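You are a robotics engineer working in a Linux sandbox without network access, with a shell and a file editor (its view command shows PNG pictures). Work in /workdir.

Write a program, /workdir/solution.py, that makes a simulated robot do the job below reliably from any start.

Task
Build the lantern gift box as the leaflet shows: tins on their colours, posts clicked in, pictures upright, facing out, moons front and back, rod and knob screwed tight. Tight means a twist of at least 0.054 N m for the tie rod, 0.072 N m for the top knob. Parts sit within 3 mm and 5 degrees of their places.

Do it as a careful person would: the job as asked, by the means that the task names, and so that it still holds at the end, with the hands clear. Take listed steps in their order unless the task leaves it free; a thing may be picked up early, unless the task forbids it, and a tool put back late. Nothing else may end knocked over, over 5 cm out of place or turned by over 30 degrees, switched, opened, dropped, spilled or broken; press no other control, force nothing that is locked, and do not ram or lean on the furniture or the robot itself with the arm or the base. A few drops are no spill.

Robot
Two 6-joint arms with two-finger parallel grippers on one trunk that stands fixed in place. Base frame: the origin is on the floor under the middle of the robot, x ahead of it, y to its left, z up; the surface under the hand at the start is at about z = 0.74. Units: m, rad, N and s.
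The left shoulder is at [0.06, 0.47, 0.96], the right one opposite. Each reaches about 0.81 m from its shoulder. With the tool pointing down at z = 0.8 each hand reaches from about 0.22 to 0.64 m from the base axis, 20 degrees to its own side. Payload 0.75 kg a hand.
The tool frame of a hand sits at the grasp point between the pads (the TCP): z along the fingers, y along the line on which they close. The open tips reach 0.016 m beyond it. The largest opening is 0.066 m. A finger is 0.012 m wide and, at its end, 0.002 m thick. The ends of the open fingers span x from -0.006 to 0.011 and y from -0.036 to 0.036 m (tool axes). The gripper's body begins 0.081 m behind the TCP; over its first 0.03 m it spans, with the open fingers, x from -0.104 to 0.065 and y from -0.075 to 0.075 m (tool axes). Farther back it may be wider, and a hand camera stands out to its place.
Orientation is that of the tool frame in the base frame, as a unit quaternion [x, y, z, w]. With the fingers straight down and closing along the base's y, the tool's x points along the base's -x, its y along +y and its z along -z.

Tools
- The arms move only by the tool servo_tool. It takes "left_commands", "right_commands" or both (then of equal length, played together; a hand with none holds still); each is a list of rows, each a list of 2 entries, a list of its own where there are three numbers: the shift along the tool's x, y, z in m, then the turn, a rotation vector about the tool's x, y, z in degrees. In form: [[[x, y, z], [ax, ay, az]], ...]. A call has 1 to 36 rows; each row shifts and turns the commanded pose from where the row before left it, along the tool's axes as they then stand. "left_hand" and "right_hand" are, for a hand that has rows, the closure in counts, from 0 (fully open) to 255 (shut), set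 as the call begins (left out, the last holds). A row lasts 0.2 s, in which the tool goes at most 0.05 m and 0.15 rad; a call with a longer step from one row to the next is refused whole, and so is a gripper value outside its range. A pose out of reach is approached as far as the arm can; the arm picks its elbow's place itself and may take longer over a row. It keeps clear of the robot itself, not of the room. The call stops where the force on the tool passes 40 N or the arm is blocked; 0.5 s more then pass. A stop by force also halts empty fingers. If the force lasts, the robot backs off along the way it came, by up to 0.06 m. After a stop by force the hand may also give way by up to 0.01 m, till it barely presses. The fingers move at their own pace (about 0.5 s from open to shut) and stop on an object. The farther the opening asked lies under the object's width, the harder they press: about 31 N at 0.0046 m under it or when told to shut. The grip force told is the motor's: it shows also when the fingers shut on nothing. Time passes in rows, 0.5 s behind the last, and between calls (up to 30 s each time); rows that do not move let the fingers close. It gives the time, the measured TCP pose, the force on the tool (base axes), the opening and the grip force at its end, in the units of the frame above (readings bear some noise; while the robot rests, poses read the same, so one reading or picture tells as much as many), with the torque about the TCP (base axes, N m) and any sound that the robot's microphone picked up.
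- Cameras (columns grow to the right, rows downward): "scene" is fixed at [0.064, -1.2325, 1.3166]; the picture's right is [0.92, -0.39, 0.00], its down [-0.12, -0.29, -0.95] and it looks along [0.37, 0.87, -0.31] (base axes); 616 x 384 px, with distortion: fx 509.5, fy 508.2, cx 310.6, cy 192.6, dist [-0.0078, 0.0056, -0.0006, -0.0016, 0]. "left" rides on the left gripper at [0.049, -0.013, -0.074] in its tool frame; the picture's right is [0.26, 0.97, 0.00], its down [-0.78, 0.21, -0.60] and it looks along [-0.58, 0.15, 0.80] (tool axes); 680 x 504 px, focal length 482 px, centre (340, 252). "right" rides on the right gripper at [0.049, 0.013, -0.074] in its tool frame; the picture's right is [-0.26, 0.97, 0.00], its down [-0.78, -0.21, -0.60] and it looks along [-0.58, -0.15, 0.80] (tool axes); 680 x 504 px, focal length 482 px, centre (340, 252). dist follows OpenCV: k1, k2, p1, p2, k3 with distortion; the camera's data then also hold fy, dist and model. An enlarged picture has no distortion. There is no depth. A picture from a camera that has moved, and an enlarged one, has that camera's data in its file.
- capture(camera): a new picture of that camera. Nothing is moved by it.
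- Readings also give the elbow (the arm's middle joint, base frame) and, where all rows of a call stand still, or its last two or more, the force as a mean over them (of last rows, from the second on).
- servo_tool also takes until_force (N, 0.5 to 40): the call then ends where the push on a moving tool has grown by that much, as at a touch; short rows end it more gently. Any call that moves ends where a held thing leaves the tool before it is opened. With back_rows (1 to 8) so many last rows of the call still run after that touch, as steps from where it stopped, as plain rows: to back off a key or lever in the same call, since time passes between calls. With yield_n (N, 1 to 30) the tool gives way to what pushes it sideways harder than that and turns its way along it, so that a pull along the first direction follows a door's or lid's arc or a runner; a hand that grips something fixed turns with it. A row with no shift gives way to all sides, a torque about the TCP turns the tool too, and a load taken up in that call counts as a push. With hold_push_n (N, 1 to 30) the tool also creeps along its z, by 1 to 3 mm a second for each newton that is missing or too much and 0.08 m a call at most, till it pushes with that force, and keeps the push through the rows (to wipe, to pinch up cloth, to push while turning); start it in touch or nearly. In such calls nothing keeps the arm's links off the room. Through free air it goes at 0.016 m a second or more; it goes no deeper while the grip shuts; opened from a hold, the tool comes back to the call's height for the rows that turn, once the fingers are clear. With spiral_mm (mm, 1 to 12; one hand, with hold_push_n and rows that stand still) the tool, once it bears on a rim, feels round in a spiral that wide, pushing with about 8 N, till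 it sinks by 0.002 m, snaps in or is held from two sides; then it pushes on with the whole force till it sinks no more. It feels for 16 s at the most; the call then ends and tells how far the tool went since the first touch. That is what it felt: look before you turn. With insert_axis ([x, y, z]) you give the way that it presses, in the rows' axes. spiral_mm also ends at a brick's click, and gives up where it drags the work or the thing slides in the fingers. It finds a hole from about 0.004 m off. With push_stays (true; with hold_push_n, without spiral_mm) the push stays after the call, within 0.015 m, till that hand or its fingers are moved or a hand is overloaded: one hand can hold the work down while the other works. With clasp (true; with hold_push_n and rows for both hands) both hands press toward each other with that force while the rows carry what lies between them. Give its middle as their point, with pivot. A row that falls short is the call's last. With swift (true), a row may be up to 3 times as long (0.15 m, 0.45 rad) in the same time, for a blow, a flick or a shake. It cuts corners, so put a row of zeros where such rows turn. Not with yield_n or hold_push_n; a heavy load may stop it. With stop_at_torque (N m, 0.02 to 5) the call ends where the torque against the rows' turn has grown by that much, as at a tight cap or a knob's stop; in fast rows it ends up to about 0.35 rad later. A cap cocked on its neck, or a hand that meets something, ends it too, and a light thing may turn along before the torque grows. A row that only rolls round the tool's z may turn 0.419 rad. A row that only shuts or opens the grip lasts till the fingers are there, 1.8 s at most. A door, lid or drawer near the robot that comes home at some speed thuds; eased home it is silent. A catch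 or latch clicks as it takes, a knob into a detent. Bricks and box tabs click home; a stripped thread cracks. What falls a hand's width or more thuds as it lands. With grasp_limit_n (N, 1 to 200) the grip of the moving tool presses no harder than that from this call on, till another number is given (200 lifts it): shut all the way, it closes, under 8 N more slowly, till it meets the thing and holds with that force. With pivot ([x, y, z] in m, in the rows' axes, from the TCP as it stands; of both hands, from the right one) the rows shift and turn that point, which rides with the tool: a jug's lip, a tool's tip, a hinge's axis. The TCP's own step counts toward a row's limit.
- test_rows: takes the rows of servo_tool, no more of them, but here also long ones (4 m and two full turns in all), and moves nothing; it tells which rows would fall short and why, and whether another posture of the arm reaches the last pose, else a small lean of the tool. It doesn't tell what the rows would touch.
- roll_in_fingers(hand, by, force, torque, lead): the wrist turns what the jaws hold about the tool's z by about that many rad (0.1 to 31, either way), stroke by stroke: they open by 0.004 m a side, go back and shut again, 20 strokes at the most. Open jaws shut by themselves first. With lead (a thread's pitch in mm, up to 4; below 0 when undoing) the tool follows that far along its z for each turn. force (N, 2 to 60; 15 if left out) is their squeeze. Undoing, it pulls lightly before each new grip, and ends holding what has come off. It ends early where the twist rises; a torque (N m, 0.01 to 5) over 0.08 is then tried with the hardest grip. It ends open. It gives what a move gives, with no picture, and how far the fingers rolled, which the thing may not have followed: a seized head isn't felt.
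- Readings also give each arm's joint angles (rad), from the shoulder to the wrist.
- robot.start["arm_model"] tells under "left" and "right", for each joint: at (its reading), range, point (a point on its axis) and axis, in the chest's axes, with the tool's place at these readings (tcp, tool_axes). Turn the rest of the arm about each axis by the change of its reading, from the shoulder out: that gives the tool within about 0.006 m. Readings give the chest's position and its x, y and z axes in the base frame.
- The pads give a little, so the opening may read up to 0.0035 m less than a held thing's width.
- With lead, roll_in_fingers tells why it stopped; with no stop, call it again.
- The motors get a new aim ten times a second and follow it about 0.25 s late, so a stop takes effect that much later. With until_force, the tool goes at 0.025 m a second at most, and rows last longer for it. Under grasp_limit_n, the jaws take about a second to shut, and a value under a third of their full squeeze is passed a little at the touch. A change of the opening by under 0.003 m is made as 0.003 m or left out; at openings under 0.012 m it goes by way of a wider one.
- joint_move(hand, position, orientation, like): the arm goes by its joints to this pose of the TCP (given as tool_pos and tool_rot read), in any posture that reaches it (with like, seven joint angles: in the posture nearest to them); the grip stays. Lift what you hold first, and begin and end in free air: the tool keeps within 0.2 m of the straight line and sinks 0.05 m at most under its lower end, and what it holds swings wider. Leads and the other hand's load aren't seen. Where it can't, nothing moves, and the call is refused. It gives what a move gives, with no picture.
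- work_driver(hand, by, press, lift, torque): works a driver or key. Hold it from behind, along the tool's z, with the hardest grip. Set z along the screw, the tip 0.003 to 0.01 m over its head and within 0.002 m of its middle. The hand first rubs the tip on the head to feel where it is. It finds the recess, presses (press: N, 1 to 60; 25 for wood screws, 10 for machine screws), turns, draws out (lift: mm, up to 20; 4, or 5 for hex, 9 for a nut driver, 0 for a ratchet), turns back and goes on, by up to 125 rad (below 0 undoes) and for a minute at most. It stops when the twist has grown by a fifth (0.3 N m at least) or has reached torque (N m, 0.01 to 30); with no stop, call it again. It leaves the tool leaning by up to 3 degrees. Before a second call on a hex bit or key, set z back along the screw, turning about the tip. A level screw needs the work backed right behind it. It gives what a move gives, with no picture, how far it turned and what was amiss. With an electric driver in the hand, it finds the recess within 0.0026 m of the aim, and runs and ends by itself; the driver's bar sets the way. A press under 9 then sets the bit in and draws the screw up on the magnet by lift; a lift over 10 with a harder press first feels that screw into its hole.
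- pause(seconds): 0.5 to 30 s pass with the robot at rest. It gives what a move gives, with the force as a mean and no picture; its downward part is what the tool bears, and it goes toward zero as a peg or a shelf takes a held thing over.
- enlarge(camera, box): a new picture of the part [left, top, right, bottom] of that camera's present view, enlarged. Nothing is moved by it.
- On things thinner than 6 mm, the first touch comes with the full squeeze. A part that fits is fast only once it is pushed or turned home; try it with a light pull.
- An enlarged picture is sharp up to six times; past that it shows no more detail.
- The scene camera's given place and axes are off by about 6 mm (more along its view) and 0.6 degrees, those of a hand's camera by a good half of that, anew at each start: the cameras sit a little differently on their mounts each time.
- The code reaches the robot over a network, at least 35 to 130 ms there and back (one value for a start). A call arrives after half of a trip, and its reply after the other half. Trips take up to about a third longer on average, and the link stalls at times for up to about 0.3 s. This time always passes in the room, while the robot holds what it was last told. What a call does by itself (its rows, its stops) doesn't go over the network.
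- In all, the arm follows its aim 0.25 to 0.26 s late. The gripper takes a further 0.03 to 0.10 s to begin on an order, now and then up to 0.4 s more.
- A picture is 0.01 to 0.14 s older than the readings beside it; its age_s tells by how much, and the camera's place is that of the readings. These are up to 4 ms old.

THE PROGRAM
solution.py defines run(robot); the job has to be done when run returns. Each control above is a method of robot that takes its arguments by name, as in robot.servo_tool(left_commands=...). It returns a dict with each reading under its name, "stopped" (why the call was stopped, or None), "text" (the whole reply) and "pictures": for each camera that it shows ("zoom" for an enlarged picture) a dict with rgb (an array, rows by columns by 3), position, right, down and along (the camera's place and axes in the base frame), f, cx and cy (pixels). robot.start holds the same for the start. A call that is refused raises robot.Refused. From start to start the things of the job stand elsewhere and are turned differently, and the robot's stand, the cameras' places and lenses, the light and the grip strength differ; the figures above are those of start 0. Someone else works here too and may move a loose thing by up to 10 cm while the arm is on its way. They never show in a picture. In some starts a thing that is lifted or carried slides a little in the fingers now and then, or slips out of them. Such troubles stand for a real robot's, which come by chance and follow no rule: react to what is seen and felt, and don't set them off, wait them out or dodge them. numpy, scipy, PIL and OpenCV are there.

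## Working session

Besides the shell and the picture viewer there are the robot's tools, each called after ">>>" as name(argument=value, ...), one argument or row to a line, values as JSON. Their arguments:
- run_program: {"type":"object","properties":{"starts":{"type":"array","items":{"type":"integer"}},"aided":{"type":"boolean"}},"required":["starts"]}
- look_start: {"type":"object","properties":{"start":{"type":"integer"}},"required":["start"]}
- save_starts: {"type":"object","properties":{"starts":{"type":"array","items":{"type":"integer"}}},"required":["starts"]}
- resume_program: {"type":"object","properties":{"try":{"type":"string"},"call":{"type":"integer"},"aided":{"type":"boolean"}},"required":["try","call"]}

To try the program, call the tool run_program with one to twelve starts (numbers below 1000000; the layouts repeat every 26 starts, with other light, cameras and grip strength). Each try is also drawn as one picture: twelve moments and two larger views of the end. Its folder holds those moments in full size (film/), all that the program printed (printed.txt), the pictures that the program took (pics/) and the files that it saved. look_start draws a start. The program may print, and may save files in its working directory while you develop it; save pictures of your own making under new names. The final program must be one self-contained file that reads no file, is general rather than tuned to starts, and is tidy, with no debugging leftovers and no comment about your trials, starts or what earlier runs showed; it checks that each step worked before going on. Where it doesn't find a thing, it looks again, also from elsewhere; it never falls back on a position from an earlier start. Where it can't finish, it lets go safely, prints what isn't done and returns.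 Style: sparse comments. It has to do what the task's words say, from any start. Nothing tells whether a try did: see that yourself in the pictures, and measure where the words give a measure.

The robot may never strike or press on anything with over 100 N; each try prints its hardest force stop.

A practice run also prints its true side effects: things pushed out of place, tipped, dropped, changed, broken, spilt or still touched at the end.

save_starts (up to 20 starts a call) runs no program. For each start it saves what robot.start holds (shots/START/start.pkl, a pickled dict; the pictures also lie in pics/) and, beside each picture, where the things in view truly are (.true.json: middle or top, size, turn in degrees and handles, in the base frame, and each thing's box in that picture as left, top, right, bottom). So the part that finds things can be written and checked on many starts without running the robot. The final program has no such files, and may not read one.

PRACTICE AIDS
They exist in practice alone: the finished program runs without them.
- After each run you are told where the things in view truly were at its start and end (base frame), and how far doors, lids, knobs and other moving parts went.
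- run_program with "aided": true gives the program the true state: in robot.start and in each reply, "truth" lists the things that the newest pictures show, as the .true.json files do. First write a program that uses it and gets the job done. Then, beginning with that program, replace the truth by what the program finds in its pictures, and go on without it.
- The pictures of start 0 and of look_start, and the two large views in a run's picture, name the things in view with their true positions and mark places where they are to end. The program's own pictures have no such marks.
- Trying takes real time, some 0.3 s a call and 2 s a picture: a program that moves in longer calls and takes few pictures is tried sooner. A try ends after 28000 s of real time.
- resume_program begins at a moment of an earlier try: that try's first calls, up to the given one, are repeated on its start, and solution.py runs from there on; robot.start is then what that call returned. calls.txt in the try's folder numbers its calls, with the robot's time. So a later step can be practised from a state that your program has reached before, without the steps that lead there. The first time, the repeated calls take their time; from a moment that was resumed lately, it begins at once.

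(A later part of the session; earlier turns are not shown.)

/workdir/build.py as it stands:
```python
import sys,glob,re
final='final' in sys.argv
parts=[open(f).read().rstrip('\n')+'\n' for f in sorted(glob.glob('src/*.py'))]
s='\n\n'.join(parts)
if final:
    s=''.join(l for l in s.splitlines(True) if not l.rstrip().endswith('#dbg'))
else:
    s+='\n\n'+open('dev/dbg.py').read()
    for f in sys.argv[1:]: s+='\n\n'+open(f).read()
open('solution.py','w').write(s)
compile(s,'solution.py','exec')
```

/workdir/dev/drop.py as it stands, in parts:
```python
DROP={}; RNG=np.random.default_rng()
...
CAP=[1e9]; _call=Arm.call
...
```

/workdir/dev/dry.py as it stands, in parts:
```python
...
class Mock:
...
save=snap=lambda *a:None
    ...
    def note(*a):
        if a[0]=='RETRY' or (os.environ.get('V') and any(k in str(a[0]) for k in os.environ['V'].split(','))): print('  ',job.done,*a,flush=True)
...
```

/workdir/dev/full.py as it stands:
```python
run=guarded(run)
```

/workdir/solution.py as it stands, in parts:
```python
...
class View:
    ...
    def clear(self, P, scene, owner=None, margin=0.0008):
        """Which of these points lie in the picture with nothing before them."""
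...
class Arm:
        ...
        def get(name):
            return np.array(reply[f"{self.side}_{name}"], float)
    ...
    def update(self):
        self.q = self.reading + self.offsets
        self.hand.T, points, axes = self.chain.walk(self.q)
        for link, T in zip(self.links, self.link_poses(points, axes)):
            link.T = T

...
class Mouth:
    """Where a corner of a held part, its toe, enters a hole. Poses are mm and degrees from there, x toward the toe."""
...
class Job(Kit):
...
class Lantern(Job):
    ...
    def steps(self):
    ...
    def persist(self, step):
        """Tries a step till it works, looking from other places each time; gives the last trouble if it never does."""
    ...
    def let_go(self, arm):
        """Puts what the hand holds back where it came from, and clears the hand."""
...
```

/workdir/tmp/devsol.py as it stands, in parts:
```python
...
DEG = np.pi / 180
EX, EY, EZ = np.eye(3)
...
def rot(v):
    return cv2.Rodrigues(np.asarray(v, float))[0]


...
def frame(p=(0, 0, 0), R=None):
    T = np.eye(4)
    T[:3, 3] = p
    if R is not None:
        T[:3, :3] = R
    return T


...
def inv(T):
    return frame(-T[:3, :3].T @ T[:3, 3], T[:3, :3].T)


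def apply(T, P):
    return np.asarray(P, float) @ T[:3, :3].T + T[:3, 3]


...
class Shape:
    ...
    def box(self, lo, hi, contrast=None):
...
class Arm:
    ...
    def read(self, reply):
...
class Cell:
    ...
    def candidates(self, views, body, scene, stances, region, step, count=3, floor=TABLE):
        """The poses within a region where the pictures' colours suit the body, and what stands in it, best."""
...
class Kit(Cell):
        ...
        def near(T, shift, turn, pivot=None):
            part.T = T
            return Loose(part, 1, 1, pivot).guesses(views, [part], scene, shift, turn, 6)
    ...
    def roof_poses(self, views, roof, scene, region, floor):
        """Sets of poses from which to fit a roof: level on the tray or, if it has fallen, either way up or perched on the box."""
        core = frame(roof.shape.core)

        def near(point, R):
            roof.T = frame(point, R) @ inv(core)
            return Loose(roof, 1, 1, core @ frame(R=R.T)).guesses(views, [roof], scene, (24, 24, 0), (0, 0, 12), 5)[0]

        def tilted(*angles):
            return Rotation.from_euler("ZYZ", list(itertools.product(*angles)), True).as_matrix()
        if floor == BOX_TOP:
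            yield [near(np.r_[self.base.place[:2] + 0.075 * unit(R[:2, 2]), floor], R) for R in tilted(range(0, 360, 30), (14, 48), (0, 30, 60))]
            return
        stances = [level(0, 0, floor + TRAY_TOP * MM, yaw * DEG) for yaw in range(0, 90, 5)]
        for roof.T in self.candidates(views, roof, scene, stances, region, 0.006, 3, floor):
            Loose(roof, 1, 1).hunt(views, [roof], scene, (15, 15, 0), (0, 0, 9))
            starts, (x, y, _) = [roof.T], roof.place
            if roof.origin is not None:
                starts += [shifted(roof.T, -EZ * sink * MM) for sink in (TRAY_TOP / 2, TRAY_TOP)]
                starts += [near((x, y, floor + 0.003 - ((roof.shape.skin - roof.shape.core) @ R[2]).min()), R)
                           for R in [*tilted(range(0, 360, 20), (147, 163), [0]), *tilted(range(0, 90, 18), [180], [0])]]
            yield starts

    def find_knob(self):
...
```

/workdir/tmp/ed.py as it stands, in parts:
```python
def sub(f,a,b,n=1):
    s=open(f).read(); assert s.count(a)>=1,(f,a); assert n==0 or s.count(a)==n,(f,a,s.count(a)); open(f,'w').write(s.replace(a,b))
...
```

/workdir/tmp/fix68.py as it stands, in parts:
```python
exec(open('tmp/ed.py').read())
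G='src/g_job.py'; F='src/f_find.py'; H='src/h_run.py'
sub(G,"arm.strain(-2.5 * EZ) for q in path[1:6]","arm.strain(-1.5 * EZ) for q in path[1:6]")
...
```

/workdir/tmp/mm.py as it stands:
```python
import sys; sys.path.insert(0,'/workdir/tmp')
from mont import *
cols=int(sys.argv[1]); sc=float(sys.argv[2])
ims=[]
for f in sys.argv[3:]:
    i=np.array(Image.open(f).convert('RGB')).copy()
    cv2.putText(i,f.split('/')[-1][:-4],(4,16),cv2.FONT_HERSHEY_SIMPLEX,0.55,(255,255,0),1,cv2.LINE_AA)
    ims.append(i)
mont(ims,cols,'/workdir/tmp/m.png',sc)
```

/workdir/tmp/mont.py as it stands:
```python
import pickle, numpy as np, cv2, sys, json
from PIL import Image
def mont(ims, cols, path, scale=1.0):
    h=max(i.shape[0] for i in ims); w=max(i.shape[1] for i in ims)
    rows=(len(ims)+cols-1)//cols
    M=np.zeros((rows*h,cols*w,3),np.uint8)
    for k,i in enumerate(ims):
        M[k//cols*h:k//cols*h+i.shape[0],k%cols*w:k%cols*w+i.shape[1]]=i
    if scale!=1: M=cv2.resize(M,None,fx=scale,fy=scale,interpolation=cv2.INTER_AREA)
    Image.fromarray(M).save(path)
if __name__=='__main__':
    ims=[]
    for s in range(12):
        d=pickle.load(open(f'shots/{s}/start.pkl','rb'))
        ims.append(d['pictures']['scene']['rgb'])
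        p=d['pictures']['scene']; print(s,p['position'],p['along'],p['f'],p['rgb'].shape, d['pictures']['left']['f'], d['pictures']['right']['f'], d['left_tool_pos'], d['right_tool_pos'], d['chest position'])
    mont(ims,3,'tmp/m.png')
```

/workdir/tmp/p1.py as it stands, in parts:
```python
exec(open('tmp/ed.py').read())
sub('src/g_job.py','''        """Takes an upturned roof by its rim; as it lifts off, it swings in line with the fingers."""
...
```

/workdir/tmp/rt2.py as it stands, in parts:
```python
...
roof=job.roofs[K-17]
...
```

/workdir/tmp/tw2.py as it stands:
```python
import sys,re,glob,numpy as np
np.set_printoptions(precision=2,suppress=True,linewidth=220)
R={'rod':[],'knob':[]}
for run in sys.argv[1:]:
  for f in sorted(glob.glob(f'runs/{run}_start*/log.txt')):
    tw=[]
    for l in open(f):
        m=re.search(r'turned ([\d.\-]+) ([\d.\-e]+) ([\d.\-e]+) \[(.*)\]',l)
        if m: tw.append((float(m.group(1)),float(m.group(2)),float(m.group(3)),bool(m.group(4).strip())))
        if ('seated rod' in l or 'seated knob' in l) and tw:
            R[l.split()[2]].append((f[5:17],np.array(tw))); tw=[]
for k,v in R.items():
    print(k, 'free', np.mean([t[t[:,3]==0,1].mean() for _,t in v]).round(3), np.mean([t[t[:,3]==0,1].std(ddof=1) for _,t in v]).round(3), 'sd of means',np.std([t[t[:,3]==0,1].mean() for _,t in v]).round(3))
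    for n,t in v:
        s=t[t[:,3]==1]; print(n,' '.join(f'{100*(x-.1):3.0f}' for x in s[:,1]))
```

```bash
cd /workdir; cat runs/077_start*/printed.txt; for s in $(seq 199 210); do grep -H "RETRY\|STOP.*force\|thud\|crack" runs/077_start$s/log.txt | grep -v "torque" | sed 's/runs.077_start//; s/.log.txt//' | cut -c1-250; done; python tmp/tw2.py 077
```

```text
200:[725] RETRY the panel has slid in the fingers ['place_panel:2621', 'slot_panel:2462', 'mind:2190']
201:[24] RETRY the base isn't where it was ['survey_base:1602', 'calibrate:1566']
201:[455] RETRY the panel has slid in the fingers ['place_panel:2621', 'slot_panel:2462', 'mind:2190']
203:[24] RETRY the base isn't where it was ['survey_base:1602', 'calibrate:1566']
203:[82] RETRY the tin slipped from the fingers ['place_tin:2300', 'lead_in:2268', 'travel:1295', 'follow:993', 'send:969', 'call:960']
203:[106]     left servo_tool STOP stopped in row 1 (left hand): the force on the tool passed its limit at 44 N (the readings are from after the stop); the commanded pose is now the measured one 
203:[106] RETRY the tin isn't between the fingers ['place_tin:2299', 'hold:2127', 'stand:2144', 'turn_up:2180', 'take:2115', 'grasp:2105']
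203:[726]     right servo_tool STOP stopped in row 7 (right hand): the held thing left the tool; the commanded pose is now the measured one heard: thud
203:[726] RETRY the large roof slipped from the fingers ['place_roof:2678', 'travel:1295', 'follow:993', 'send:969', 'call:960']
204:[182] RETRY the tin slipped from the fingers ['place_tin:2300', 'lead_in:2268', 'travel:1295', 'follow:993', 'send:969', 'call:960']
204:[774] RETRY the knob isn't where it was ['place_knob:2742', 'stand_knob:2726', 'take:2115', 'grasp:2096', 'confirm:1671']
204:[948] RETRY the knob isn't in its place ['place_knob:2756', 'screw:2410']
204:[965]     left servo_tool STOP stopped in row 6 (left hand): the force on the tool passed its limit at 40 N (the readings are from after the stop); the commanded pose is now the measured one 
205:[24] RETRY the base isn't where it was ['survey_base:1602', 'calibrate:1566']
205:[534] RETRY the panel slipped from the fingers ['place_panel:2620', 'regrip:2199', 'travel:1295', 'follow:993', 'send:969', 'call:960']
209:[548] RETRY the panel has slid in the fingers ['place_panel:2621', 'slot_panel:2462', 'mind:2190']
210:[92] RETRY the tin slipped from the fingers ['place_tin:2300', 'lead_in:2268', 'travel:1295', 'follow:993', 'send:969', 'call:960']
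210:[681] RETRY the panel has slid in the fingers ['place_panel:2621', 'slot_panel:2462', 'mind:2190']
rod free 0.09 0.021 sd of means 0.016
077_start199  -1  -4  -4   3  -3   5   8  11
077_start200  -4  -4  -2  -2  -6  -2  -4  -1   9   2   9  -8  12
077_start201  -1   2  -1  -1  -5   1  12   8   5   4   8
077_start202   2   2  -2   3   3   8  -1   9   4   4   4   9  14
077_start203   0   0   1  -2  -3   7  10   9
077_start204  -2  -6   1  -3   0  11  18  14
077_start205   0   0   1   4  -3   2  10   0  -1  -2   8  10  11
077_start206  -3  -2  -4   1   1   6  14  12   1   3   1  16   7
077_start207  -1   0   1   1   1  -1   9   1   1   8  15
077_start208  -2  -2   2  -1  -1  10  12  19
077_start209  -6  -1  -2  -5  -3   1   8  14   6   3   2   4   8
077_start210   1  -2   1   0   0   8   9   0   5   5  11
knob free 0.085 0.023 sd of means 0.017
077_start199   4   2   0   6   4  18  14  16
077_start200   0   3   0  -4   7   7   9
077_start201   0  -4  -4  -1   6   0   2  13   0   9  16
077_start202  -2   1   0  17   0  11   5   2  17
077_start203  -2   0   2  -1  -2  -1   9   6  15  13  14
077_start204   6   2   0  -2  15   1  21  16
077_start205   0   0  -1   0  -3   2   0   0   5   5   8   9  10  11
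077_start206  -1   0  10   1  -6  11   1  -1  12
077_start207   1  -2  -5  12   9  15
077_start208   0  -1  -3   3  16   2   1  -1   9  13
077_start209  -2  -4   1  -3  -1  -2   1   2   2  19   5  16
077_start210  -1   3  -1  -2  -3  -1   0   8  15  13
```

```bash
cd /workdir && awk -F'[][]' '$2>=915' runs/077_start204/log.txt | cut -c1-230 | grep -v "viewpoint" | head -70; ls runs/077_start204/*seated* | tail -5
```

```text
[917]       settle 2 [ 0.65 -0.89 -1.04] [ 0.06  0.45 -0.15]
[920]    turned 40.75 0.08 0.0273 [-0.01]
[924]       settle 3 [-2.22  0.68 -0.37] [-0.01 -0.04  0.07]
[927]    turned 41.18 0.25 0.0269 [0.16]
[930]       settle 2 [ 0.66  1.01 -1.16] [ 0.17 -0.05  0.03]
[933]    turned 41.63 0.11 0.0269 [0.02]
[936]       settle 2 [-0.39 -0.32 -2.  ] [-0.25  0.03 -0.07]
[939]    turned 42.06 0.31 0.0273 [0.22]
[942]       settle 2 [-0.15  0.57  0.5 ] [ 0.16 -0.11 -0.01]
[945]    turned 42.5 0.26 0.0273 [0.17]
[948]    seated knob (22, 0.35) [-0.08 -0.46 -0.08  0.02 -0.02 -0.  ] [ 0.12 -0.44 -0.25  0.02 -0.02 -0.05]
[948] RETRY the knob isn't in its place ['place_knob:2756', 'screw:2410']
[955]    seated knob (43, 0.55) [ 0.06  0.11 -0.18 -0.09 -0.11  0.  ] [-0.24 -0.34 -0.95  0.   -0.02 -0.02]
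[955] SAVED step20 real 1431
[955] STEP 20 putting the rack back
[955]    hold left [-74.2   68.    34.46] [ 0.17  0.   -0.98] 6 6
[959]    confirm rack (373, 1.0) [-0.35  0.32  1.27  0.07  0.13  0.05]
[962]       settle 3 [-0.96  0.19 -0.66] [-0.01  0.33 -0.12]
[963]       settle 0 [-0.04  0.87  0.96] [ 0.49  0.43 -0.31]
[964] pinch 0.0248 [-4.79  2.75 11.99]
[965]     left servo_tool STOP stopped in row 6 (left hand): the force on the tool passed its limit at 40 N (the readings are from after the stop); the commanded pose is now the measured one 
[965] dragged stopped in row 6 (left hand): the force on the tool passed its limit at 40 N (the readings are from after the stop); the commanded pose is now the measured one [ 4.2 -1.3  1.5] [30.35 14.95  1.05] [ 0.29 -1.26 -4.72]
[971]    sight left rack 434 0.98 [-0.83  2.04  0.37  0.06  0.16  0.26]
[971]    rack at [522.64 191.51 740.08] 7.195060074460349 for [545.93 195.  ] -0.7864653035385321
[971]    hold left [-74.2   68.    34.46] [ 0.17  0.   -0.98] 4 4
[974]    confirm rack (320, 1.0) [-0.39 -0.62  0.61  0.11 -0.01  0.06]
[978]       settle 4 [-0.59  1.53 -0.15] [-0.11  0.31  0.29]
[979]       settle 0 [ 0.77 -0.96  0.29] [ 0.03 -0.2  -0.13]
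[980] pinch 0.0248 [-2.78  1.61  5.82]
[981] dragged None [-11.36   2.35   5.89] [6.81 4.66 0.94] [-0.07 -0.7   0.2 ]
[982] dragged None [-10.86   2.27   4.89] [2.72 3.34 1.06] [-0.12 -0.47  0.8 ]
[983] dragged None [-9.   -0.17  5.58] [2.15 2.79 0.92] [-0.03 -0.49  0.99]
[984] dragged None [-9.59  0.7   4.3 ] [-0.08  1.02  0.79] [-0.02 -0.4   1.37]
[990]    sight left rack 432 0.99 [-1.15  1.4   0.31 -0.01  0.17  0.29]
[990]    rack at [543.33 193.7  740.38] -1.8559661528133162 for [545.93 195.  ] -0.7864653035385321
[990] SAVED step21 real 1457
[995] END real 1459 [811.  85.] cpu 198
runs/077_start204/s0690_115_seated.jpg
runs/077_start204/s0727_125_seated.jpg
runs/077_start204/s0762_135_seated.jpg
runs/077_start204/s0948_152_seated.jpg
runs/077_start204/s0955_153_seated.jpg
```

```bash
cd /workdir && grep -l -i "undo\|roll_in_fingers\|rod_truth" dev/*.py; ls *.md notes* 2>/dev/null; grep -h "turned" runs/077_start200/log.txt | cut -c1-90 | tail -18; ls runs | sed 's/_start.*//' | uniq -c | awk '{printf "%s:%s ",$2,$1}'; for f in $(grep -l -i "roll_in_fingers\|rod_truth" dev/e*.py); do echo "## $f"; head -30 $f; done | cut -c1-200 | head -90
```

```text
dev/dbg.py
dev/e13.py
dev/e14.py
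[516]    turned 39.87 0.19 0.011 [0.13]
[522]    turned 40.32 0.02 0.0099 [-0.04]
[529]    turned 40.75 0.22 0.0081 [0.16]
[940]    turned 1.49 0.06 0.027 []
[949]    turned 6.87 0.04 0.027 []
[956]    turned 12.27 0.03 0.027 []
[965]    turned 17.65 0.11 0.027 []
[975]    turned 23.05 0.08 0.0273 []
[982]    turned 28.43 0.09 0.027 []
[988]    turned 33.82 0.05 0.027 []
[995]    turned 38.99 0.08 0.027 []
[1003]    turned 39.44 0.1 0.027 [0.03]
[1009]    turned 39.88 0.13 0.027 [0.06]
[1015]    turned 40.31 0.1 0.027 [0.03]
[1019]    turned 40.75 0.06 0.027 [-0.01]
[1024]    turned 41.19 0.17 0.027 [0.1]
[1029]    turned 41.64 0.17 0.0273 [0.1]
[1035]    turned 42.08 0.19 0.0273 [0.12]
002:1 004:1 005:1 006:1 007:1 008:2 009:4 010:1 011:1 012:1 013:1 014:1 015:1 016:1 017:1 018:1 019:1 020:1 021:1 022:1 023:1 024:1 025:1 026:1 027:1 028:1 029:1 030:1 031:1 032:1 033:1 034:1 035:1 036:1 037:1 038:1 039:5 040:2 041:1 042:1 043:2 044:4 045:6 046:6 047:12 048:1 049:12 050:12 051:12 052:12 053:12 054:1 055:1 056:12 057:1 058:1 059:1 060:12 061:1 062:1 063:1 064:1 065:1 066:12 067:12 068:12 069:6 070:1 071:12 072:12 073:12 074:12 075:12 076:12 077:12 
```

```bash
cd /workdir && cat dev/e13.py dev/e14.py | cut -c1-220; grep -l "rod_truth" runs/0*/solution.py | head -0; for r in $(grep -l "tie rod', \|(\[" runs/0[23]*/log.txt 2>/dev/null | head -12); do echo $r; done; grep -n "def send" -A24 src/d_arm.py; grep -n "def read" -A14 src/d_arm.py; grep -n "def wound" -B1 -A4 src/d_arm.py
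```

```text
def yaw_now(robot,name):
    r=robot.capture(camera='scene'); CALLS[0]+=1
    t={t['name']:t for t in r['truth']}
    return (t[name]['yaw'], t['lantern base']['yaw'], t[name]['centre']) if name in t else None
def mean_torque(arm,n=4):
    v=[arm.torque[2]]
    for _ in range(n):
        arm.call('pause',seconds=0.5); v.append(arm.torque[2])
    return round(float(np.mean(v)),3), np.array(v)
def probe(job,robot,arm,part,name,opening,squeeze):
    note('yaw0',yaw_now(robot,name))
    job.grasp(arm,part,part.grip,opening)
    arm.grip(0.0,squeeze)
    note('gripped',arm.wound,mean_torque(arm),yaw_now(robot,name))
    for k in range(26):
        arm.roll(-0.003 if k<16 else -0.02,0,0.06)
        note('undo',k,round(arm.wound,4),mean_torque(arm,3),yaw_now(robot,name) if k%3==2 else '')
    for k in range(40):
        arm.roll(0.012,0,0.06)
        note('redo',k,round(arm.wound,4),mean_torque(arm,2),yaw_now(robot,name) if k%2==1 else '')
@guarded
def run(robot):
    job=restore(robot,'/workdir/runs/053_start109/step13.pkl')
    probe(job,robot,job.left,job.rod,'tie rod',0.034,200)
def yaw_now(robot,name):
    r=robot.capture(camera='scene'); CALLS[0]+=1
    t={t['name']:t for t in r['truth']}
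    return (t[name]['yaw'], t['lantern base']['yaw'], t[name]['centre']) if name in t else None
def mean_torque(arm,n=4):
    v=[arm.torque[2]]
    for _ in range(n):
        arm.call('pause',seconds=0.5); v.append(arm.torque[2])
    return round(float(np.mean(v)),3), np.array(v)

def probe(job,robot,arm,part,name,opening,squeeze):
    note('yaw0',yaw_now(robot,name))
    job.grasp(arm,part,part.grip,opening)
    arm.grip(0.0,squeeze)
    note('gripped',arm.wound,mean_torque(arm),yaw_now(robot,name))
    sg=-1
    for k in range(22):
        arm.roll(-0.02,0,0.06)
        note('undo',k,round(arm.wound,4),mean_torque(arm,2),yaw_now(robot,name) if k%2==1 else '')
    for k in range(36):
        arm.roll(0.025,0,0.06)
        note('redo',k,round(arm.wound,4),mean_torque(arm,2),yaw_now(robot,name) if k%2==1 else '')
@guarded
def run(robot):
    job=restore(robot,'/workdir/runs/053_start110/step20.pkl')
    job.knob.grip=job.knob.grip@frame(R=rot(EZ*(-job.right.wound)*0))
    probe(job,robot,job.right,job.knob,'top knob',0.056,14)
runs/028_start0/log.txt
runs/032_start0/log.txt
runs/033_start0/log.txt
runs/034_start0/log.txt
173:    def send(self, rows, **options):
174-        for i in range(0, len(rows), 36):
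175-            reply = self.call("servo_tool", **{self.side + "_commands": rows[i:i + 36]}, **options)
176-            if reply["stopped"] or ("out of reach" in reply["text"] and "short by 0.0 m and 0.0" not in reply["text"]):
177-                self.rebase()
178-                return reply["stopped"] or "out of reach"
179-        return None
180-
181-    def follow(self, path, still=1, pace=1.0, extra=0.0, boldness=1.0, touching=False, **options):
182-        """Goes along a joint path, the commands running ahead by what friction makes each joint trail.
183-
184-        When touching, the path goes on from the last one's end, however far the arm was held back from that.
185-        """
186-        rows, command = [], self.command + extra
187-        last, slack = self.q, np.clip((self.command - self.reading - self.sag) / FRICTION, -1, 1)
188-        if touching and self.aimed is not None:
189-            last, slack = self.aimed
190-        T, travel = self.chain.pose(self.command), np.zeros(6)
191-        for q in path:
192-            step = np.where(np.abs(q - last) > 0.0009, q - last, 0)
193-            edge = np.where(step == 0, slack, np.sign(step) * np.maximum(boldness, np.sign(step) * slack))
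194-            command = command + step + (edge - slack) * FRICTION
195-            last, slack, travel = last + step, edge, travel + np.abs(step)
196-            goal = self.chain.pose(command)
197-            rows += rows_between(T, goal, pace)
91:    def read(self, reply):
92-        def get(name):
93-            return np.array(reply[f"{self.side}_{name}"], float)
94-        told = frame(get("tool_pos"), Rotation.from_quat(get("tool_rot")).as_matrix())
95-        q = get("joint angles")[JOINTS]
96-        T, sigma = self.chain.pose(q), spread(0.25, 0.08)
97-        J = self.chain.jacobian(q, T[:3, 3]) / sigma[:, None]
98-        miss = np.r_[told[:3, 3] - T[:3, 3], rotvec(told @ inv(T))] / sigma
99-        self.reading = q + np.linalg.solve(J.T @ J + np.eye(6) / 0.0006 ** 2, J.T @ miss)
100-        self.force = get("mean force" if self.side + "_mean force" in reply else "wrist_force")
101-        self.opening, self.torque = float(get("opening")), get("torque")
102-        self.hand.shape = hand_shape(round(self.opening / MM))
103-        self.update()
104-
105-    def update(self):
125-    @property
126:    def wound(self):
127-        """How far the hand is rolled clockwise from the middle of its range."""
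128-        return self.chain.sense * self.reading[5]
129-
130-    def heading(self, point):
```

```bash
cd /workdir && for r in 054 055; do f=$(ls runs/${r}_start*/log.txt); echo $f; grep "undo\|redo\|yaw0\|gripped" $f | sed 's/, array(\[[^]]*\]))//; s/^\[[0-9]*\] //' | awk '{printf "%s | ",$0}' | sed 's/\[0[^]]*\]//g' | cut -c1-2600; echo; done
```

```text
runs/054_start109/log.txt
yaw0 (-75.0, -91.0, ) |    gripped 10.9 [-0.   -0.76 -0.2   0.23  0.01 -0.02] | gripped -1.0539778960988757 (0.1 (-75.0, -91.0, ) | undo 0 -1.0521 (0.088  | undo 1 -1.0521 (-0.038  | undo 2 -1.0521 (-0.033 (-75.0, -91.0, ) | undo 3 -1.0521 (-0.03  | undo 4 -1.061 (-0.128  | undo 5 -1.0631 (-0.102 (-75.0, -91.0, ) | undo 6 -1.068 (-0.152  | undo 7 -1.0698 (-0.115  | undo 8 -1.07 (-0.133 (-75.0, -91.0, ) | undo 9 -1.072 (-0.163  | undo 10 -1.0772 (-0.17  | undo 11 -1.0792 (-0.122 (-75.0, -91.0, ) | undo 12 -1.0817 (-0.165  | undo 13 -1.082 (-0.13  | undo 14 -1.086 (-0.155 (-75.0, -91.0, ) | undo 15 -1.0891 (-0.155  | undo 16 -1.11 (-0.17  | undo 17 -1.1308 (-0.178 (-73.0, -91.0, ) | undo 18 -1.152 (-0.165  | undo 19 -1.1691 (-0.168  | undo 20 -1.1939 (-0.158 (-70.0, -91.0, ) | undo 21 -1.2059 (-0.178  | undo 22 -1.2299 (-0.163  | undo 23 -1.2529 (-0.158 (-67.0, -91.0, ) | undo 24 -1.2689 (-0.163  | undo 25 -1.292 (-0.143  | redo 0 -1.292 (0.083  | redo 1 -1.286 (0.13 (-65.0, -91.0, ) | redo 2 -1.2743 (0.157  | redo 3 -1.264 (0.153 (-65.0, -91.0, ) | redo 4 -1.2462 (0.163  | redo 5 -1.239 (0.163 (-65.0, -91.0, ) | redo 6 -1.2221 (0.143  | redo 7 -1.2199 (0.17 (-66.0, -91.0, ) | redo 8 -1.2042 (0.193  | redo 9 -1.1902 (0.16 (-67.0, -91.0, ) | redo 10 -1.1781 (0.17  | redo 11 -1.1681 (0.17 (-68.0, -91.0, ) | redo 12 -1.1519 (0.153  | redo 13 -1.1432 (0.157 (-68.0, -91.0, ) | redo 14 -1.1327 (0.207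  | redo 15 -1.1152 (0.157 (-69.0, -91.0, ) | redo 16 -1.1099 (0.183  | redo 17 -1.0927 (0.167 (-70.0, -91.0, ) | redo 18 -1.0859 (0.173  | redo 19 -1.0681 (0.173 (-71.0, -91.0, ) | redo 20 -1.059 (0.177  | redo 21 -1.044 (0.16 (-72.0, -91.0, ) | redo 22 -1.037 (0.17  | redo 23 -1.021 (0.167 (-73.0, -91.0, ) | redo 24 -1.011 (0.193  | redo 25 -1.0001 (0.207 (-74.0, -91.0, ) | redo 26 -0.981 (0.16  | redo 27 -0.972 (0.19 (-75.0, -91.0, ) | redo 28 -0.9629 (0.247  | redo 29 -0.9479 (0.187 (-75.0, -91.0, ) | redo 30 -0.9421 (0.217  | redo 31 -0.9229 (0.223 (-75.0, -91.0, ) | redo 32 -0.9132 (0.21  | redo 33 -0.909 (0.193 (-75.0, -91.0, ) | redo 34 -0.8881 (0.193  | redo 35 -0.8798 (0.21 (-75.0, -91.0, ) | redo 36 -0.8669 (0.207  | redo 37 -0.8547 (0.223 (-75.0, -91.0, ) | redo 38 -0.8382 (0.187  | redo 39 -0.8327 (0.173 (-75.0, -91.0, ) | 

runs/055_start110/log.txt
yaw0 (59.0, 180.0, ) |    gripped 26.8 [ 0.07  0.12 -0.07 -0.03  0.   -0.1 ] | gripped 1.2040081295558023 (-0.098 (59.0, 180.0, ) | undo 0 1.1969 (-0.277  | undo 1 1.1751 (-0.237 (59.0, 180.0, ) | undo 2 1.152 (-0.217  | undo 3 1.1377 (-0.26 (60.0, 180.0, ) | undo 4 1.1137 (-0.187  | undo 5 1.0959 (-0.277 (60.0, 180.0, ) | undo 6 1.0728 (-0.247  | undo 7 1.0519 (-0.15 (60.0, 180.0, ) | undo 8 1.035 (-0.187  | undo 9 1.011 (-0.19 (61.0, -180.0, ) | undo 10 0.9949 (-0.167  | undo 11 0.9741 (-0.207 (61.0, -180.0, ) | undo 12 0.956 (-0.16  | undo 13 0.9319 (-0.26 (61.0, -180.0, ) | undo 14 0.9198 (-0.22  | undo 15 0.894 (-0.23 (61.0, -180.0, ) | undo 16 0.8726 (-0.27  | undo 17 0.8571 (-0.297 (62.0, -180.0, ) | undo 18 0.8312 (-0.213  | undo 19 0.8188 (-0.243 (62.0, -180.0, ) | undo 20 0.7959 (-0.267  | undo 21 0.7751 (-0.207 (63.0, -180.0, ) | redo 0 0.7732 (0.24  | redo 1 0.7941 (0.17 (63.0, -180.0, ) | redo 2 0.822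 (0.167  | redo 3 0.85 (0.197 (63.0, -180.0, ) | redo 4 0.876 (0.18  | redo 5 0.8972 (0.247 (63.0, -180.0, ) | redo 6 0.929 (0.203  | redo 7 0.9493 (0.27 (62.0, -180.0, ) | redo 8 0.9687 (0.257  | redo 9 0.9999 (0.273 (62.0, -180.0, ) | redo 10 1.0208 (0.28  | redo 11 1.0468 (0.17 (62.0, -180.0, ) | redo 12 1.0699 (0.25  | redo 13 1.1 (0.177 (62.0, -180.0, ) | redo 14 1.1211 (0.187  | redo 15 1.15 (0.23 (62.0, -180.0, ) | redo 16 1.173 (0.177  | redo 17 1.1919 (0.253 (62.0, -180.0, ) | redo 18 1.223 (0.22  | redo 19 1.2442 (0.26 (62.0, 180.0, ) | redo 20 1.2739 (0.227  | redo 21 1.2919 (0.24 (62.0, 180.0, ) | redo 22 1.3179 (0.277  | redo 23 1.346 (0.2 (61.0, 180.0, ) | redo 24 1.374 (0.26  | redo 25 1.3979 (0.15 (61.0, 180.0, ) | redo 26 1.4209 (0.19  | redo 27 1.449 (0.213 (61.0, 180.0, ) | redo 28 1.4711 (0.2  | redo 29 1.4969 (0.18 (61.0, 180.0, ) | redo 30 1.5239 (0.14  | redo 31 1.555 (0.097 (61.0, 180.0, ) | redo 32 1.5801 (0.047  | redo 33 1.5987 (0.12 (61.0, 180.0, ) | redo 34 1.6281 (0.053  | redo 35 1.6388 (0.007 (61.0, 180.0, ) | 
```

```bash
cd /workdir && grep -n "DROP\|RETRY\|OUTCOME\| roof large\|candidate" runs/075_start173/log.txt | tail -32 | cut -c1-190; ls runs/075_start173/*.jpg | tail -30 | xargs -n1 basename | tr '\n' ' '; python tmp/mm.py 3 0.75 runs/075_start173/film/1[01]* $(ls runs/075_start173/*roof.jpg | tail -4)
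```

```text
796:[897] RETRY a roof is nowhere to be seen ['recover:2784', 'find_part:3011', 'find_part:1711', 'find_roofs:1837']
801:[905]    roof large roof (162, 0.23788546255506607) [ 0.25 -0.06  0.93] -93.85894781724926 [-0.07 -0.22  0.97] [-0.2, -0.9, -1.0, -1.1, -1.2, -1.2]
806:[909]    candidate large roof 0.16 [0.52 0.02 0.75] 15
807:[909]    roof large roof (61, 0.17183098591549295) [0.53 0.04 0.78] -170.18536309396478 [-0.58 -0.06 -0.81] [-0.5, -0.7, -0.7, -0.8, -0.8, -1.0]
808:[909]    candidate large roof 0.15 [0.46 0.04 0.75] 80
809:[909]    roof large roof (24, 0.08) [0.43 0.05 0.78] -168.87211009372496 [-0.47 -0.13 -0.88] [-0.8, -0.8, -0.9, -1.0, -1.1, -1.2]
810:[909]    candidate large roof 0.15 [0.46 0.02 0.75] 75
815:[913]    candidate large roof 0.08 [ 0.52 -0.6   0.75] 60
818:[915]    candidate large roof 0.08 [ 0.3  -0.18  0.75] 25
821:[917]    candidate large roof 0.07 [ 0.3  -0.19  0.75] 30
824:[919]    candidate large roof 0.07 [ 0.3  -0.19  0.75] 30
827:[921]    candidate large roof 0.05 [ 0.32 -0.15  0.75] 0
832:[925]    candidate large roof 0.23 [0.45 0.   0.75] 0
833:[925]    roof large roof (64, 0.13305613305613306) [0.42 0.04 0.77] 46.16047985059712 [ 0.29  0.16 -0.94] [-1.0, -1.1, -1.1, -1.2, -1.2, -1.2]
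834:[925]    candidate large roof 0.2 [0.45 0.02 0.75] 85
835:[925]    roof large roof (25, 0.0728862973760933) [0.43 0.04 0.77] -148.3786077335127 [-0.28 -0.1  -0.95] [-0.9, -0.9, -1.0, -1.2, -1.2, -1.2]
836:[925]    candidate large roof 0.2 [0.51 0.   0.75] 20
837:[925]    roof large roof (14, 0.06511627906976744) [0.51 0.02 0.78] -146.3097252501524 [-0.46 -0.31 -0.83] [-0.8, -1.0, -1.0, -1.2, -1.3, -1.4]
842:[929]    candidate large roof 0.02 [ 0.21 -0.16  0.84] 65
847:[934]    candidate large roof 0.02 [0.17 0.38 0.75] 20
848:[934] RETRY a roof is nowhere to be seen ['recover:2784', 'find_part:3011', 'find_part:1711', 'find_roofs:1837']
853:[942]    roof large roof (155, 0.2246376811594203) [ 0.25 -0.06  0.93] -92.47484584436012 [-0.02 -0.23  0.97] [-0.4, -0.8, -0.9, -1.1, -1.2, -1.3]
858:[946]    candidate large roof 0.17 [ 0.45 -0.    0.75] 0
859:[946]    roof large roof (55, 0.1478494623655914) [0.43 0.01 0.78] -173.3075283936215 [-0.55 -0.14 -0.82] [-0.8, -1.0, -1.1, -1.2, -1.2, -1.2]
860:[946]    candidate large roof 0.17 [ 0.51 -0.    0.75] 15
861:[946]    roof large roof (15, 0.06382978723404255) [0.5  0.02 0.78] -112.25943265823989 [-0.21 -0.54 -0.81] [-0.7, -0.9, -1.1, -1.2, -1.2, -1.3]
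862:[946]    candidate large roof 0.16 [0.45 0.03 0.75] 85
863:[946]    roof large roof (49, 0.14040114613180515) [0.43 0.02 0.78] -169.03792056417453 [-0.54 -0.15 -0.83] [-0.9, -1.0, -1.0, -1.0, -1.0, -1.0]
868:[950]    candidate large roof 0.08 [ 0.43 -0.08  0.75] 65
871:[952]    candidate large roof 0.06 [ 0.52 -0.58  0.75] 65
874:[954]    candidate large roof 0.06 [ 0.3  -0.14  0.75] 80
877:[954] OUTCOME the large roof way capped 302
s0851_151_roof.jpg s0851_152_roof.jpg s0868_153_roof.jpg s0868_154_roof.jpg s0888_155_roof.jpg s0888_156_roof.jpg s0888_157_roof.jpg s0888_158_roof.jpg s0888_159_roof.jpg s0888_160_roof.jpg s0905_161_roof.jpg s0905_162_roof.jpg s0909_163_roof.jpg s0909_164_roof.jpg s0909_165_roof.jpg s0909_166_roof.jpg s0925_167_roof.jpg s0925_168_roof.jpg s0925_169_roof.jpg s0925_170_roof.jpg s0925_171_roof.jpg s0925_172_roof.jpg s0942_173_roof.jpg s0942_174_roof.jpg s0946_175_roof.jpg s0946_176_roof.jpg s0946_177_roof.jpg s0946_178_roof.jpg s0946_179_roof.jpg s0946_180_roof.jpg 
```

View /workdir/tmp/m.png

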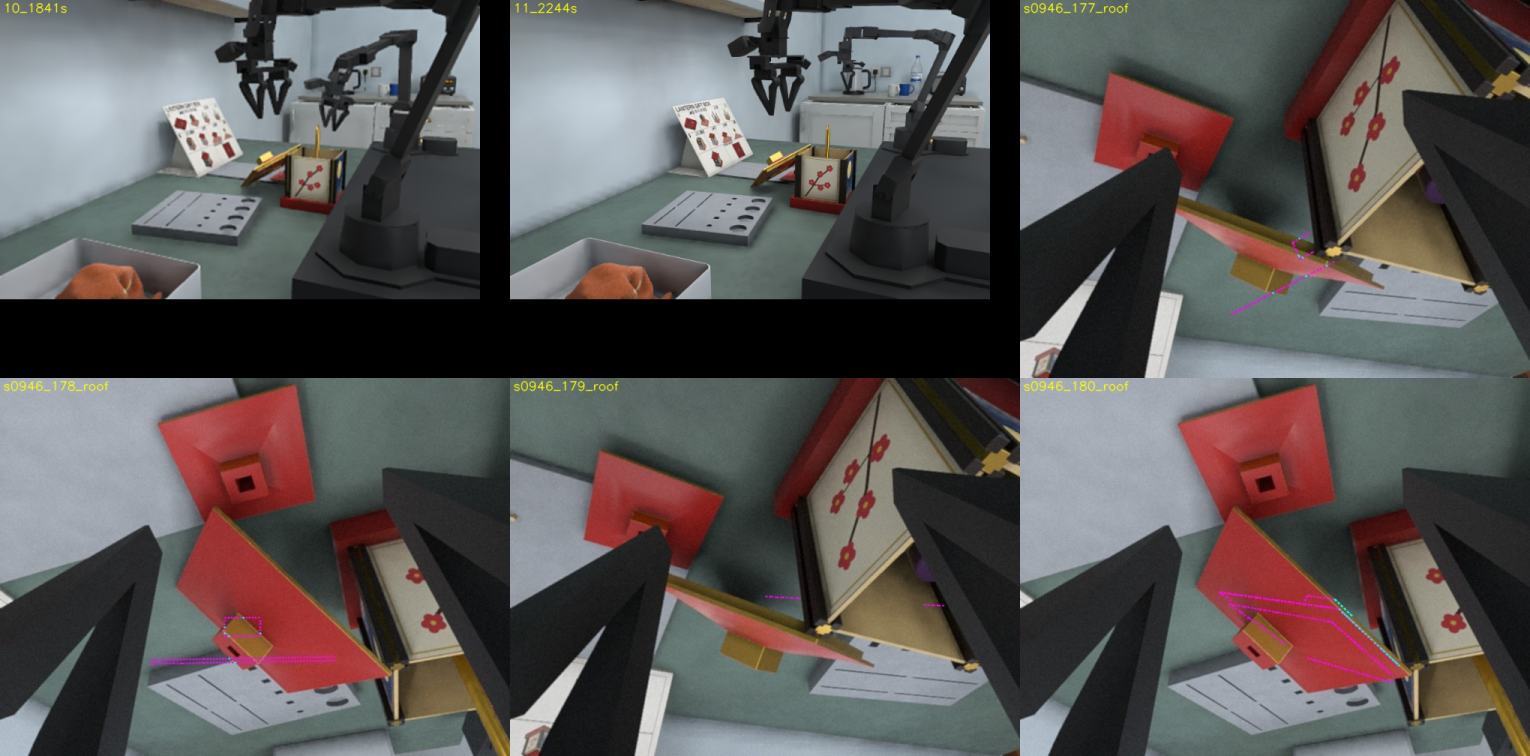

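```bash
cd /workdir && grep -n "def probes" -B1 -A16 src/b_vision.py; grep -n "def vote" -A14 src/b_vision.py; grep -n "def unhidden" -A18 src/b_vision.py; grep -n "def roof_shape" -A20 src/c_parts.py; grep -n "^def best_fit" -A20 src/b_vision.py; grep -n "capture" runs/075_start173/calls.txt | awk -F: '{print $2}' | awk '$1>895{printf "%s ",$1}'; grep -n "LARGE_ROOF\|BOX_TOP =\|STAND =" src/c_parts.py
```

```text
148-    @functools.cached_property
149:    def probes(self):
150-        """Points about the core, within its outline seen along x and just around it, and their weights."""
151-        _, y, z = np.ptp(self.hulls[0].points, axis=0) / 2
152-        inner = [(0, a * y, b * z) for a in (-0.6, 0, 0.6) for b in np.linspace(-0.88, 0.88, 7)]
153-        y, z, steps = y + 0.004 + min(0.35 * y, 0.007), z + 0.004 + min(0.35 * y, 0.007), np.linspace(-0.8, 0.8, 5)
154-        outer = [p for s in (-1, 1) for t in steps for p in ((0, s * y, t * z), (0, 0.7 * t * y, s * z))]
155-        return np.array(inner + outer), np.r_[np.full(len(inner), 0.62 / len(inner)), np.full(len(outer), -0.38 / len(outer))]
156-
157-    def gap(self, P, limit):
158-        """A lower bound for the distance of the points from the solids, up to a limit."""
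159-        for planes, middle, radius in self.solids:
160-            near = P[((P - middle) ** 2).sum(1) < (radius + max(limit, 0)) ** 2]
161-            if len(near):
162-                limit = min(limit, (near @ planes[:, :3].T + planes[:, 3]).max(1).min())
163-        return limit
164-
165-    def distances(self, P):
276:    def vote(self, colour, blur=2.5):
277-        return cv2.GaussianBlur(2 * self.tints[colour] - 1, (0, 0), blur)
278-
279-    def scan(self, marks, scene, stances, places, height):
280-        """How well colour marks agree with the picture for each stance moved to each place; what is hidden doesn't count."""
281-        free = self.unhidden(scene, height)
282-        score = np.zeros((len(stances), len(places)))
283-        for colour, P, weight in marks:
284-            vote = weight * free * self.vote(colour)
285-            for k, T in enumerate(stances):
286-                score[k] += self.sample(self.project(apply(T, P) + places[:, None]), vote).sum(1)
287-        return score / sum(abs(weight) * len(P) for _, P, weight in marks)
288-
289-    def clear(self, P, scene, owner=None, margin=0.0008):
290-        """Which of these points lie in the picture with nothing before them."""
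268:    def unhidden(self, scene, height):
269-        """The pixels in which nothing known stands before this height."""
270-        rows, columns = np.mgrid[4:self.size[1]:8, 4:self.size[0]:8]
271-        free = self.clear(self.onto(np.c_[columns.ravel(), rows.ravel()], height), scene, margin=0.002)
272-        free = cv2.resize(free.reshape(rows.shape).astype(np.float32), tuple(self.size))
273-        free[[0, -1]] = free[:, [0, -1]] = 0
274-        return free
275-
276-    def vote(self, colour, blur=2.5):
277-        return cv2.GaussianBlur(2 * self.tints[colour] - 1, (0, 0), blur)
278-
279-    def scan(self, marks, scene, stances, places, height):
280-        """How well colour marks agree with the picture for each stance moved to each place; what is hidden doesn't count."""
281-        free = self.unhidden(scene, height)
282-        score = np.zeros((len(stances), len(places)))
283-        for colour, P, weight in marks:
284-            vote = weight * free * self.vote(colour)
285-            for k, T in enumerate(stances):
286-                score[k] += self.sample(self.project(apply(T, P) + places[:, None]), vote).sum(1)
104:def roof_shape(half, skirt, eave, collar, foot, top):
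105-    S = Shape().solid(square(half, eave) + square(half, eave + 3.8) + square(collar, 0.7 * foot + 0.3 * eave))
106-    S.box((-collar, -collar, eave), (collar, collar, top)).box((-skirt, -skirt, 0), (skirt, skirt, eave))
107-    for R in quarters():
108-        out = R @ EX
109-        S.line(R @ (half, -half, eave + 3.8), R @ (half, half, eave + 3.8), -out, EZ + 0.12 * out, contrast=RED)
110-        S.line(R @ (half, -half, eave), R @ (half, half, eave), EZ, out, contrast=WARM)
111-        S.line(R @ (collar, -collar, foot), R @ (collar, collar, foot), EZ, out, contrast=GOLD)
112-        S.line(R @ (collar, -collar, top), R @ (collar, collar, top), -EZ, out, contrast=GOLD)
113-        S.line(R @ (collar, collar, foot), R @ (collar, collar, top), R @ (-1, -1, 0), out, R @ EY, GOLD)
114-    S.outline(square(6.85, top), EZ, RED, hole=True)
115-    S.outline(square(half, eave), -EZ, RED)
116-    S.outline(square(skirt, 0), -EZ, GOLD)
117-    return S.mark("red", ring(half - 7, eave + 4) + ring(collar + 14, foot - 8, 2)).mark("red", ring(half + 9, eave), -1)
118-
119-
120-def knob_shape():
121-    S = Shape().lathe([(10.8, 0.2), (10.8, 13.6)], GOLD).lathe([(14.4, 13.6), (14.4, 26.2), (1.5, KNOB_HEIGHT)], GOLD)
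122-    S.circle(EZ * 0.2, 10.8, GOLD, normal=-EZ, rim=True)
123-    S.circle(EZ * 13.6, 14.4, GOLD, normal=-EZ, rim=True)
124-    S.circle(EZ * 26.2, 14.4, GOLD, rim=True)
420:def best_fit(views, targets, loose, scene, starts, reaches=(8, 5, 3, 2), strict=0.35, possible=lambda: True):
421-    """Fits the first of the loose bodies from each of these poses and keeps the best; the first pose has the benefit of doubt."""
422-    fits = []
423-    for n, T in enumerate(starts):
424-        loose[0].start = T @ loose[0].pivot
425-        for x in loose:
426-            x.undo()
427-        fit = Fit(views, targets, loose, scene, reaches)
428-        fits.append((fit.worth(strict) + (0.3 if n == 0 else 0 if possible() else -np.inf), fit, [x.body.T for x in loose], loose[0].start))
429-    _, fit, poses, loose[0].start = max(fits, key=lambda fit: fit[0])
430-    for x, T in zip(loose, poses):
431-        x.body.T = T
432-    fit.fits = best_fit.fits = [round(float(f[0]), 1) for f in fits]  #dbg
433-    return fit
434-
435-
436-class Fit:
437-    """Moves the loose bodies and cameras till the targets' edges lie on those in the views."""
438-
439-    def __init__(self, views, targets, loose, scene, reaches=(8, 5, 3, 2)):
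440-        self.loose, self.matches = loose, []
897 903 905 907 909 911 913 915 917 919 921 923 925 927 929 932 934 940 942 944 946 948 950 952 954 3:TABLE, STAND, BOX_TOP = 0.74, 0.833, 0.925
13:LARGE_ROOF, SMALL_ROOF = (93.9, 81.2, 8.2, 21.8, 29.9, 52.0), (53.8, 28.9, 5.3, 15.8, 21.0, 35.1)
```

```bash
cd /workdir && grep -n "def guesses" -A26 src/b_vision.py; python - <<'E'
exec(open('tmp/ed.py').read())
sub('src/f_find.py','''"""Sets of poses from which to fit a roof: level on the tray or, if it has fallen, either way up or perched on the box."""''','''"""Sets of poses from which to fit a roof: level on the tray or, if it has fallen, either way up, leaning or perched on the box."""''',1)
sub('src/f_find.py',"""            return Rotation.from_euler("ZYZ", list(itertools.product(*angles)), True).as_matrix()
""","""            return Rotation.from_euler("ZYZ", list(itertools.product(*angles)), True).as_matrix()

        def resting(R):
            return floor + 0.003 - ((roof.shape.skin - roof.shape.core) @ R[2]).min()
""",1)
sub('src/f_find.py',"""                starts += [near((x, y, floor + 0.003 - ((roof.shape.skin - roof.shape.core) @ R[2]).min()), R)
                           for R in [*tilted(range(0, 360, 20), (147, 163), [0]), *tilted(range(0, 90, 18), [180], [0])]]
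            yield starts
""","""                starts += [near((x, y, resting(R)), R) for R in [*tilted(range(0, 360, 20), (147, 163), [0]), *tilted(range(0, 90, 18), [180], [0])]]
            yield starts
        if roof.origin is not None:
            stances = [frame(EZ * resting(R), R) @ inv(core) for R in tilted(range(0, 360, 15), (25, 42, 60, 120), (0, 30, 60))]
            for T in self.candidates(views, roof, scene, stances, region, 0.012, 2, floor):
                turns = [frame(R=rot(np.array(turn) * 10 * DEG)) for turn in itertools.product((0, -1, 1), repeat=3)]
                yield [near(apply(T, roof.shape.core), (T @ A)[:3, :3]) for A in turns]
""",1)
E
python build.py dev/aided.py dev/full.py && cp solution.py tmp/devsol.py && cp tmp/final_a.py solution.py; ls runs/075_start173/*.pkl | grep -v step; export SOL=/workdir/tmp/devsol.py; for c in "944 946 .74 .44 -.03" "923 925 .74 .5 -.04"; do rm -f tmp/roof_075_start173.npy; python tmp/rt2.py 075_start173 17 $c | cut -c1-200; done
```

```text
392:    def guesses(self, views, targets, scene, shift, turn, steps=6, count=1):
393-        """The body's poses, of a grid around the present one, that suit the pictures best and lie well apart."""
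394-        reach = spread(shift, turn)
395-        grid = np.array(list(itertools.product(*(np.linspace(-1, 1, 2 * steps + 1) if r else [0.0] for r in reach))))
396-        moves = np.tile(np.eye(4), (len(grid), 1, 1))
397-        moves[:, :3, 3] = (grid * reach)[:, :3]
398-        moves[:, :3, :3] = Rotation.from_rotvec((grid * reach)[:, 3:]).as_matrix()
399-        pivot = self.body.pose @ self.pivot
400-        score, poses = 1e-9, []
401-        for view in views:
402-            blur = np.clip(0.45 * reach[:3].max() / steps * view.f / norm(view.camera.place - pivot[:3, 3]), 1.2, 8)
403-            score = score + view.rate(targets, scene, pivot @ moves @ inv(pivot), blur)
404-        score = score * (1 - 0.08 * np.linalg.norm(grid, axis=1))
405-        for _ in range(count):
406-            poses.append(rigid(self.body.T @ self.pivot @ moves[score.argmax()] @ inv(self.pivot)))
407-            score[np.abs(grid - grid[score.argmax()]).max(1) < 2.5 / steps] = 0
408-        return poses
409-
410-    def hunt(self, *arguments):
411-        self.body.T, = self.guesses(*arguments)
412-
413-
414-def balance(normal):
415-    """Weights by which a few edge points of one direction count nearly as much as many of another."""
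416-    direction = np.round(np.arctan2(*normal.T) / (np.pi / 4)).astype(int) % 8
417-    return 1 / (np.bincount(direction)[direction] + 8)
418-
runs/075_start173/fail17.pkl
runs/075_start173/found168.pkl
runs/075_start173/trace.pkl
   candidate large roof 0.19 [ 0.45 -0.    0.75] 0
   roof large roof (64, 0.1620253164556962) [ 0.44 -0.01  0.78] -165.61217847407858 [-0.54 -0.16 -0.83] [-1.0, -1.1, -1.2, -1.2, -1.2, -1.2]
   candidate large roof 0.18 [0.51 0.   0.75] 15
   roof large roof (93, 0.19745222929936307) [0.51 0.01 0.78] 21.46308491629854 [ 0.03 -0.1   0.99] [-0.8, -0.9, -1.0, -1.1, -1.2, -1.3]
   candidate large roof 0.17 [0.45 0.03 0.75] 85
   roof large roof (39, 0.10263157894736842) [0.45 0.06 0.77] -59.71490166409298 [ 0.09 -0.22 -0.97] [-0.8, -0.9, -0.9, -0.9, -0.9, -1.0]
   candidate large roof 0.34 [ 0.44 -0.08  0.82] 45
   roof large roof (473, 0.9166666666666666) [ 0.47 -0.07  0.84] 45.57202387150832 [ 0.63 -0.15  0.77] [6.8, 6.8, 6.8, 6.8, 6.7, 6.7]
   choose large roof (63, np.float64(3.3), 93) pick z [ 0.78  0.06 -0.63] at [-91.29   8.06  10.7 ]
   lay 39.27591012166272 [ 0.26 -0.35  0.85] [ 0.15 -0.84 -0.53]
   travel q [ 1.03  0.29  2.17 -0.59  1.57  1.14] gap 0.02095976741742861
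end
075_start173 2.385606288909912
   candidate large roof 0.23 [0.45 0.   0.75] 0
   roof large roof (64, 0.13305613305613306) [0.42 0.04 0.77] 46.16047985059712 [ 0.29  0.16 -0.94] [-1.0, -1.1, -1.1, -1.2, -1.2, -1.2]
   candidate large roof 0.2 [0.45 0.02 0.75] 85
   roof large roof (25, 0.0728862973760933) [0.43 0.04 0.77] -148.3786077335127 [-0.28 -0.1  -0.95] [-0.9, -0.9, -1.0, -1.2, -1.2, -1.2]
   candidate large roof 0.2 [0.51 0.   0.75] 20
   roof large roof (14, 0.06511627906976744) [0.51 0.02 0.78] -146.3097252501524 [-0.46 -0.31 -0.83] [-0.8, -1.0, -1.0, -1.2, -1.3, -1.4]
   candidate large roof 0.31 [ 0.44 -0.08  0.82] 45
   roof large roof (519, 0.9234875444839857) [ 0.47 -0.07  0.84] 45.5345536658156 [ 0.63 -0.15  0.76] [7.1, 7.1, 7.1, 7.0, 7.0, 7.0]
   choose large roof (63, np.float64(3.3), 92) pick z [ 0.78  0.06 -0.63] at [-91.29   8.06  10.7 ]
   lay 39.27591012166272 [ 0.26 -0.35  0.85] [ 0.15 -0.84 -0.53]
   travel q [ 1.03  0.29  2.17 -0.59  1.57  1.14] gap 0.02095976741742861
end
075_start173 2.4369444847106934
```

```bash
cd /workdir && cat > dev/e26.py <<'E'
LEFT={'large roof':3,'small roof':1,'knob':2,'tin':1}; BEGUN=[None,0]
_mouth=Mouth.__init__
def mouth(s,arm,part,*a,**k):
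    _mouth(s,arm,part,*a,**k)
    if DROP: return
    if BEGUN[0]: note('OUTCOME',BEGUN[0],'ok',CALLS[0]-BEGUN[1]); BEGUN[0]=None; CAP[0]=CALLS[0]+400
    if LEFT.get(part.name,0)>0 and (part.name!='tin' or RNG.random()<.04):
        LEFT[part.name]-=1; DROP.update(kind='way',share=RNG.uniform(.35,.92)); BEGUN[:]=part.name,CALLS[0]; CAP[0]=CALLS[0]+200
Mouth.__init__=mouth
_seek=Job.seek
def seek(s,mouth):
    if mouth.part is s.knob: raise Finished()
    _seek(s,mouth)
Job.seek=seek
class Finished(BaseException): pass
@guarded
def run(robot):
    job=Lantern(robot); steps=job.steps()
    while job.done<20:
        K=job.done; note('STEP',K,steps[K][0]); CAP[0]=CALLS[0]+400
        try: trouble=job.persist(steps[K][1])
        except Enough: trouble='capped'
        except Finished: return
        DROP.clear(); CAP[0]=1e9
        if trouble:
            note('OUTCOME',steps[K][0],trouble); print(steps[K][0],trouble); save(job,f'fail{K}'); break
        job.done+=1; save(job,f'step{job.done}')
    for arm in job.arms: job.let_go(arm)
E
python build.py dev/aided.py dev/full.py && python dev/dry.py 3 | tail -1; python build.py dev/aided.py dev/res.py dev/drop.py dev/e26.py && python -c "
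exec(open('/workdir/solution.py').read().replace(\"open('log.txt','w')\",\"open('/tmp/log.txt','w')\")); print('ok')"
```

```text
3 done 21 791 48
ok
```

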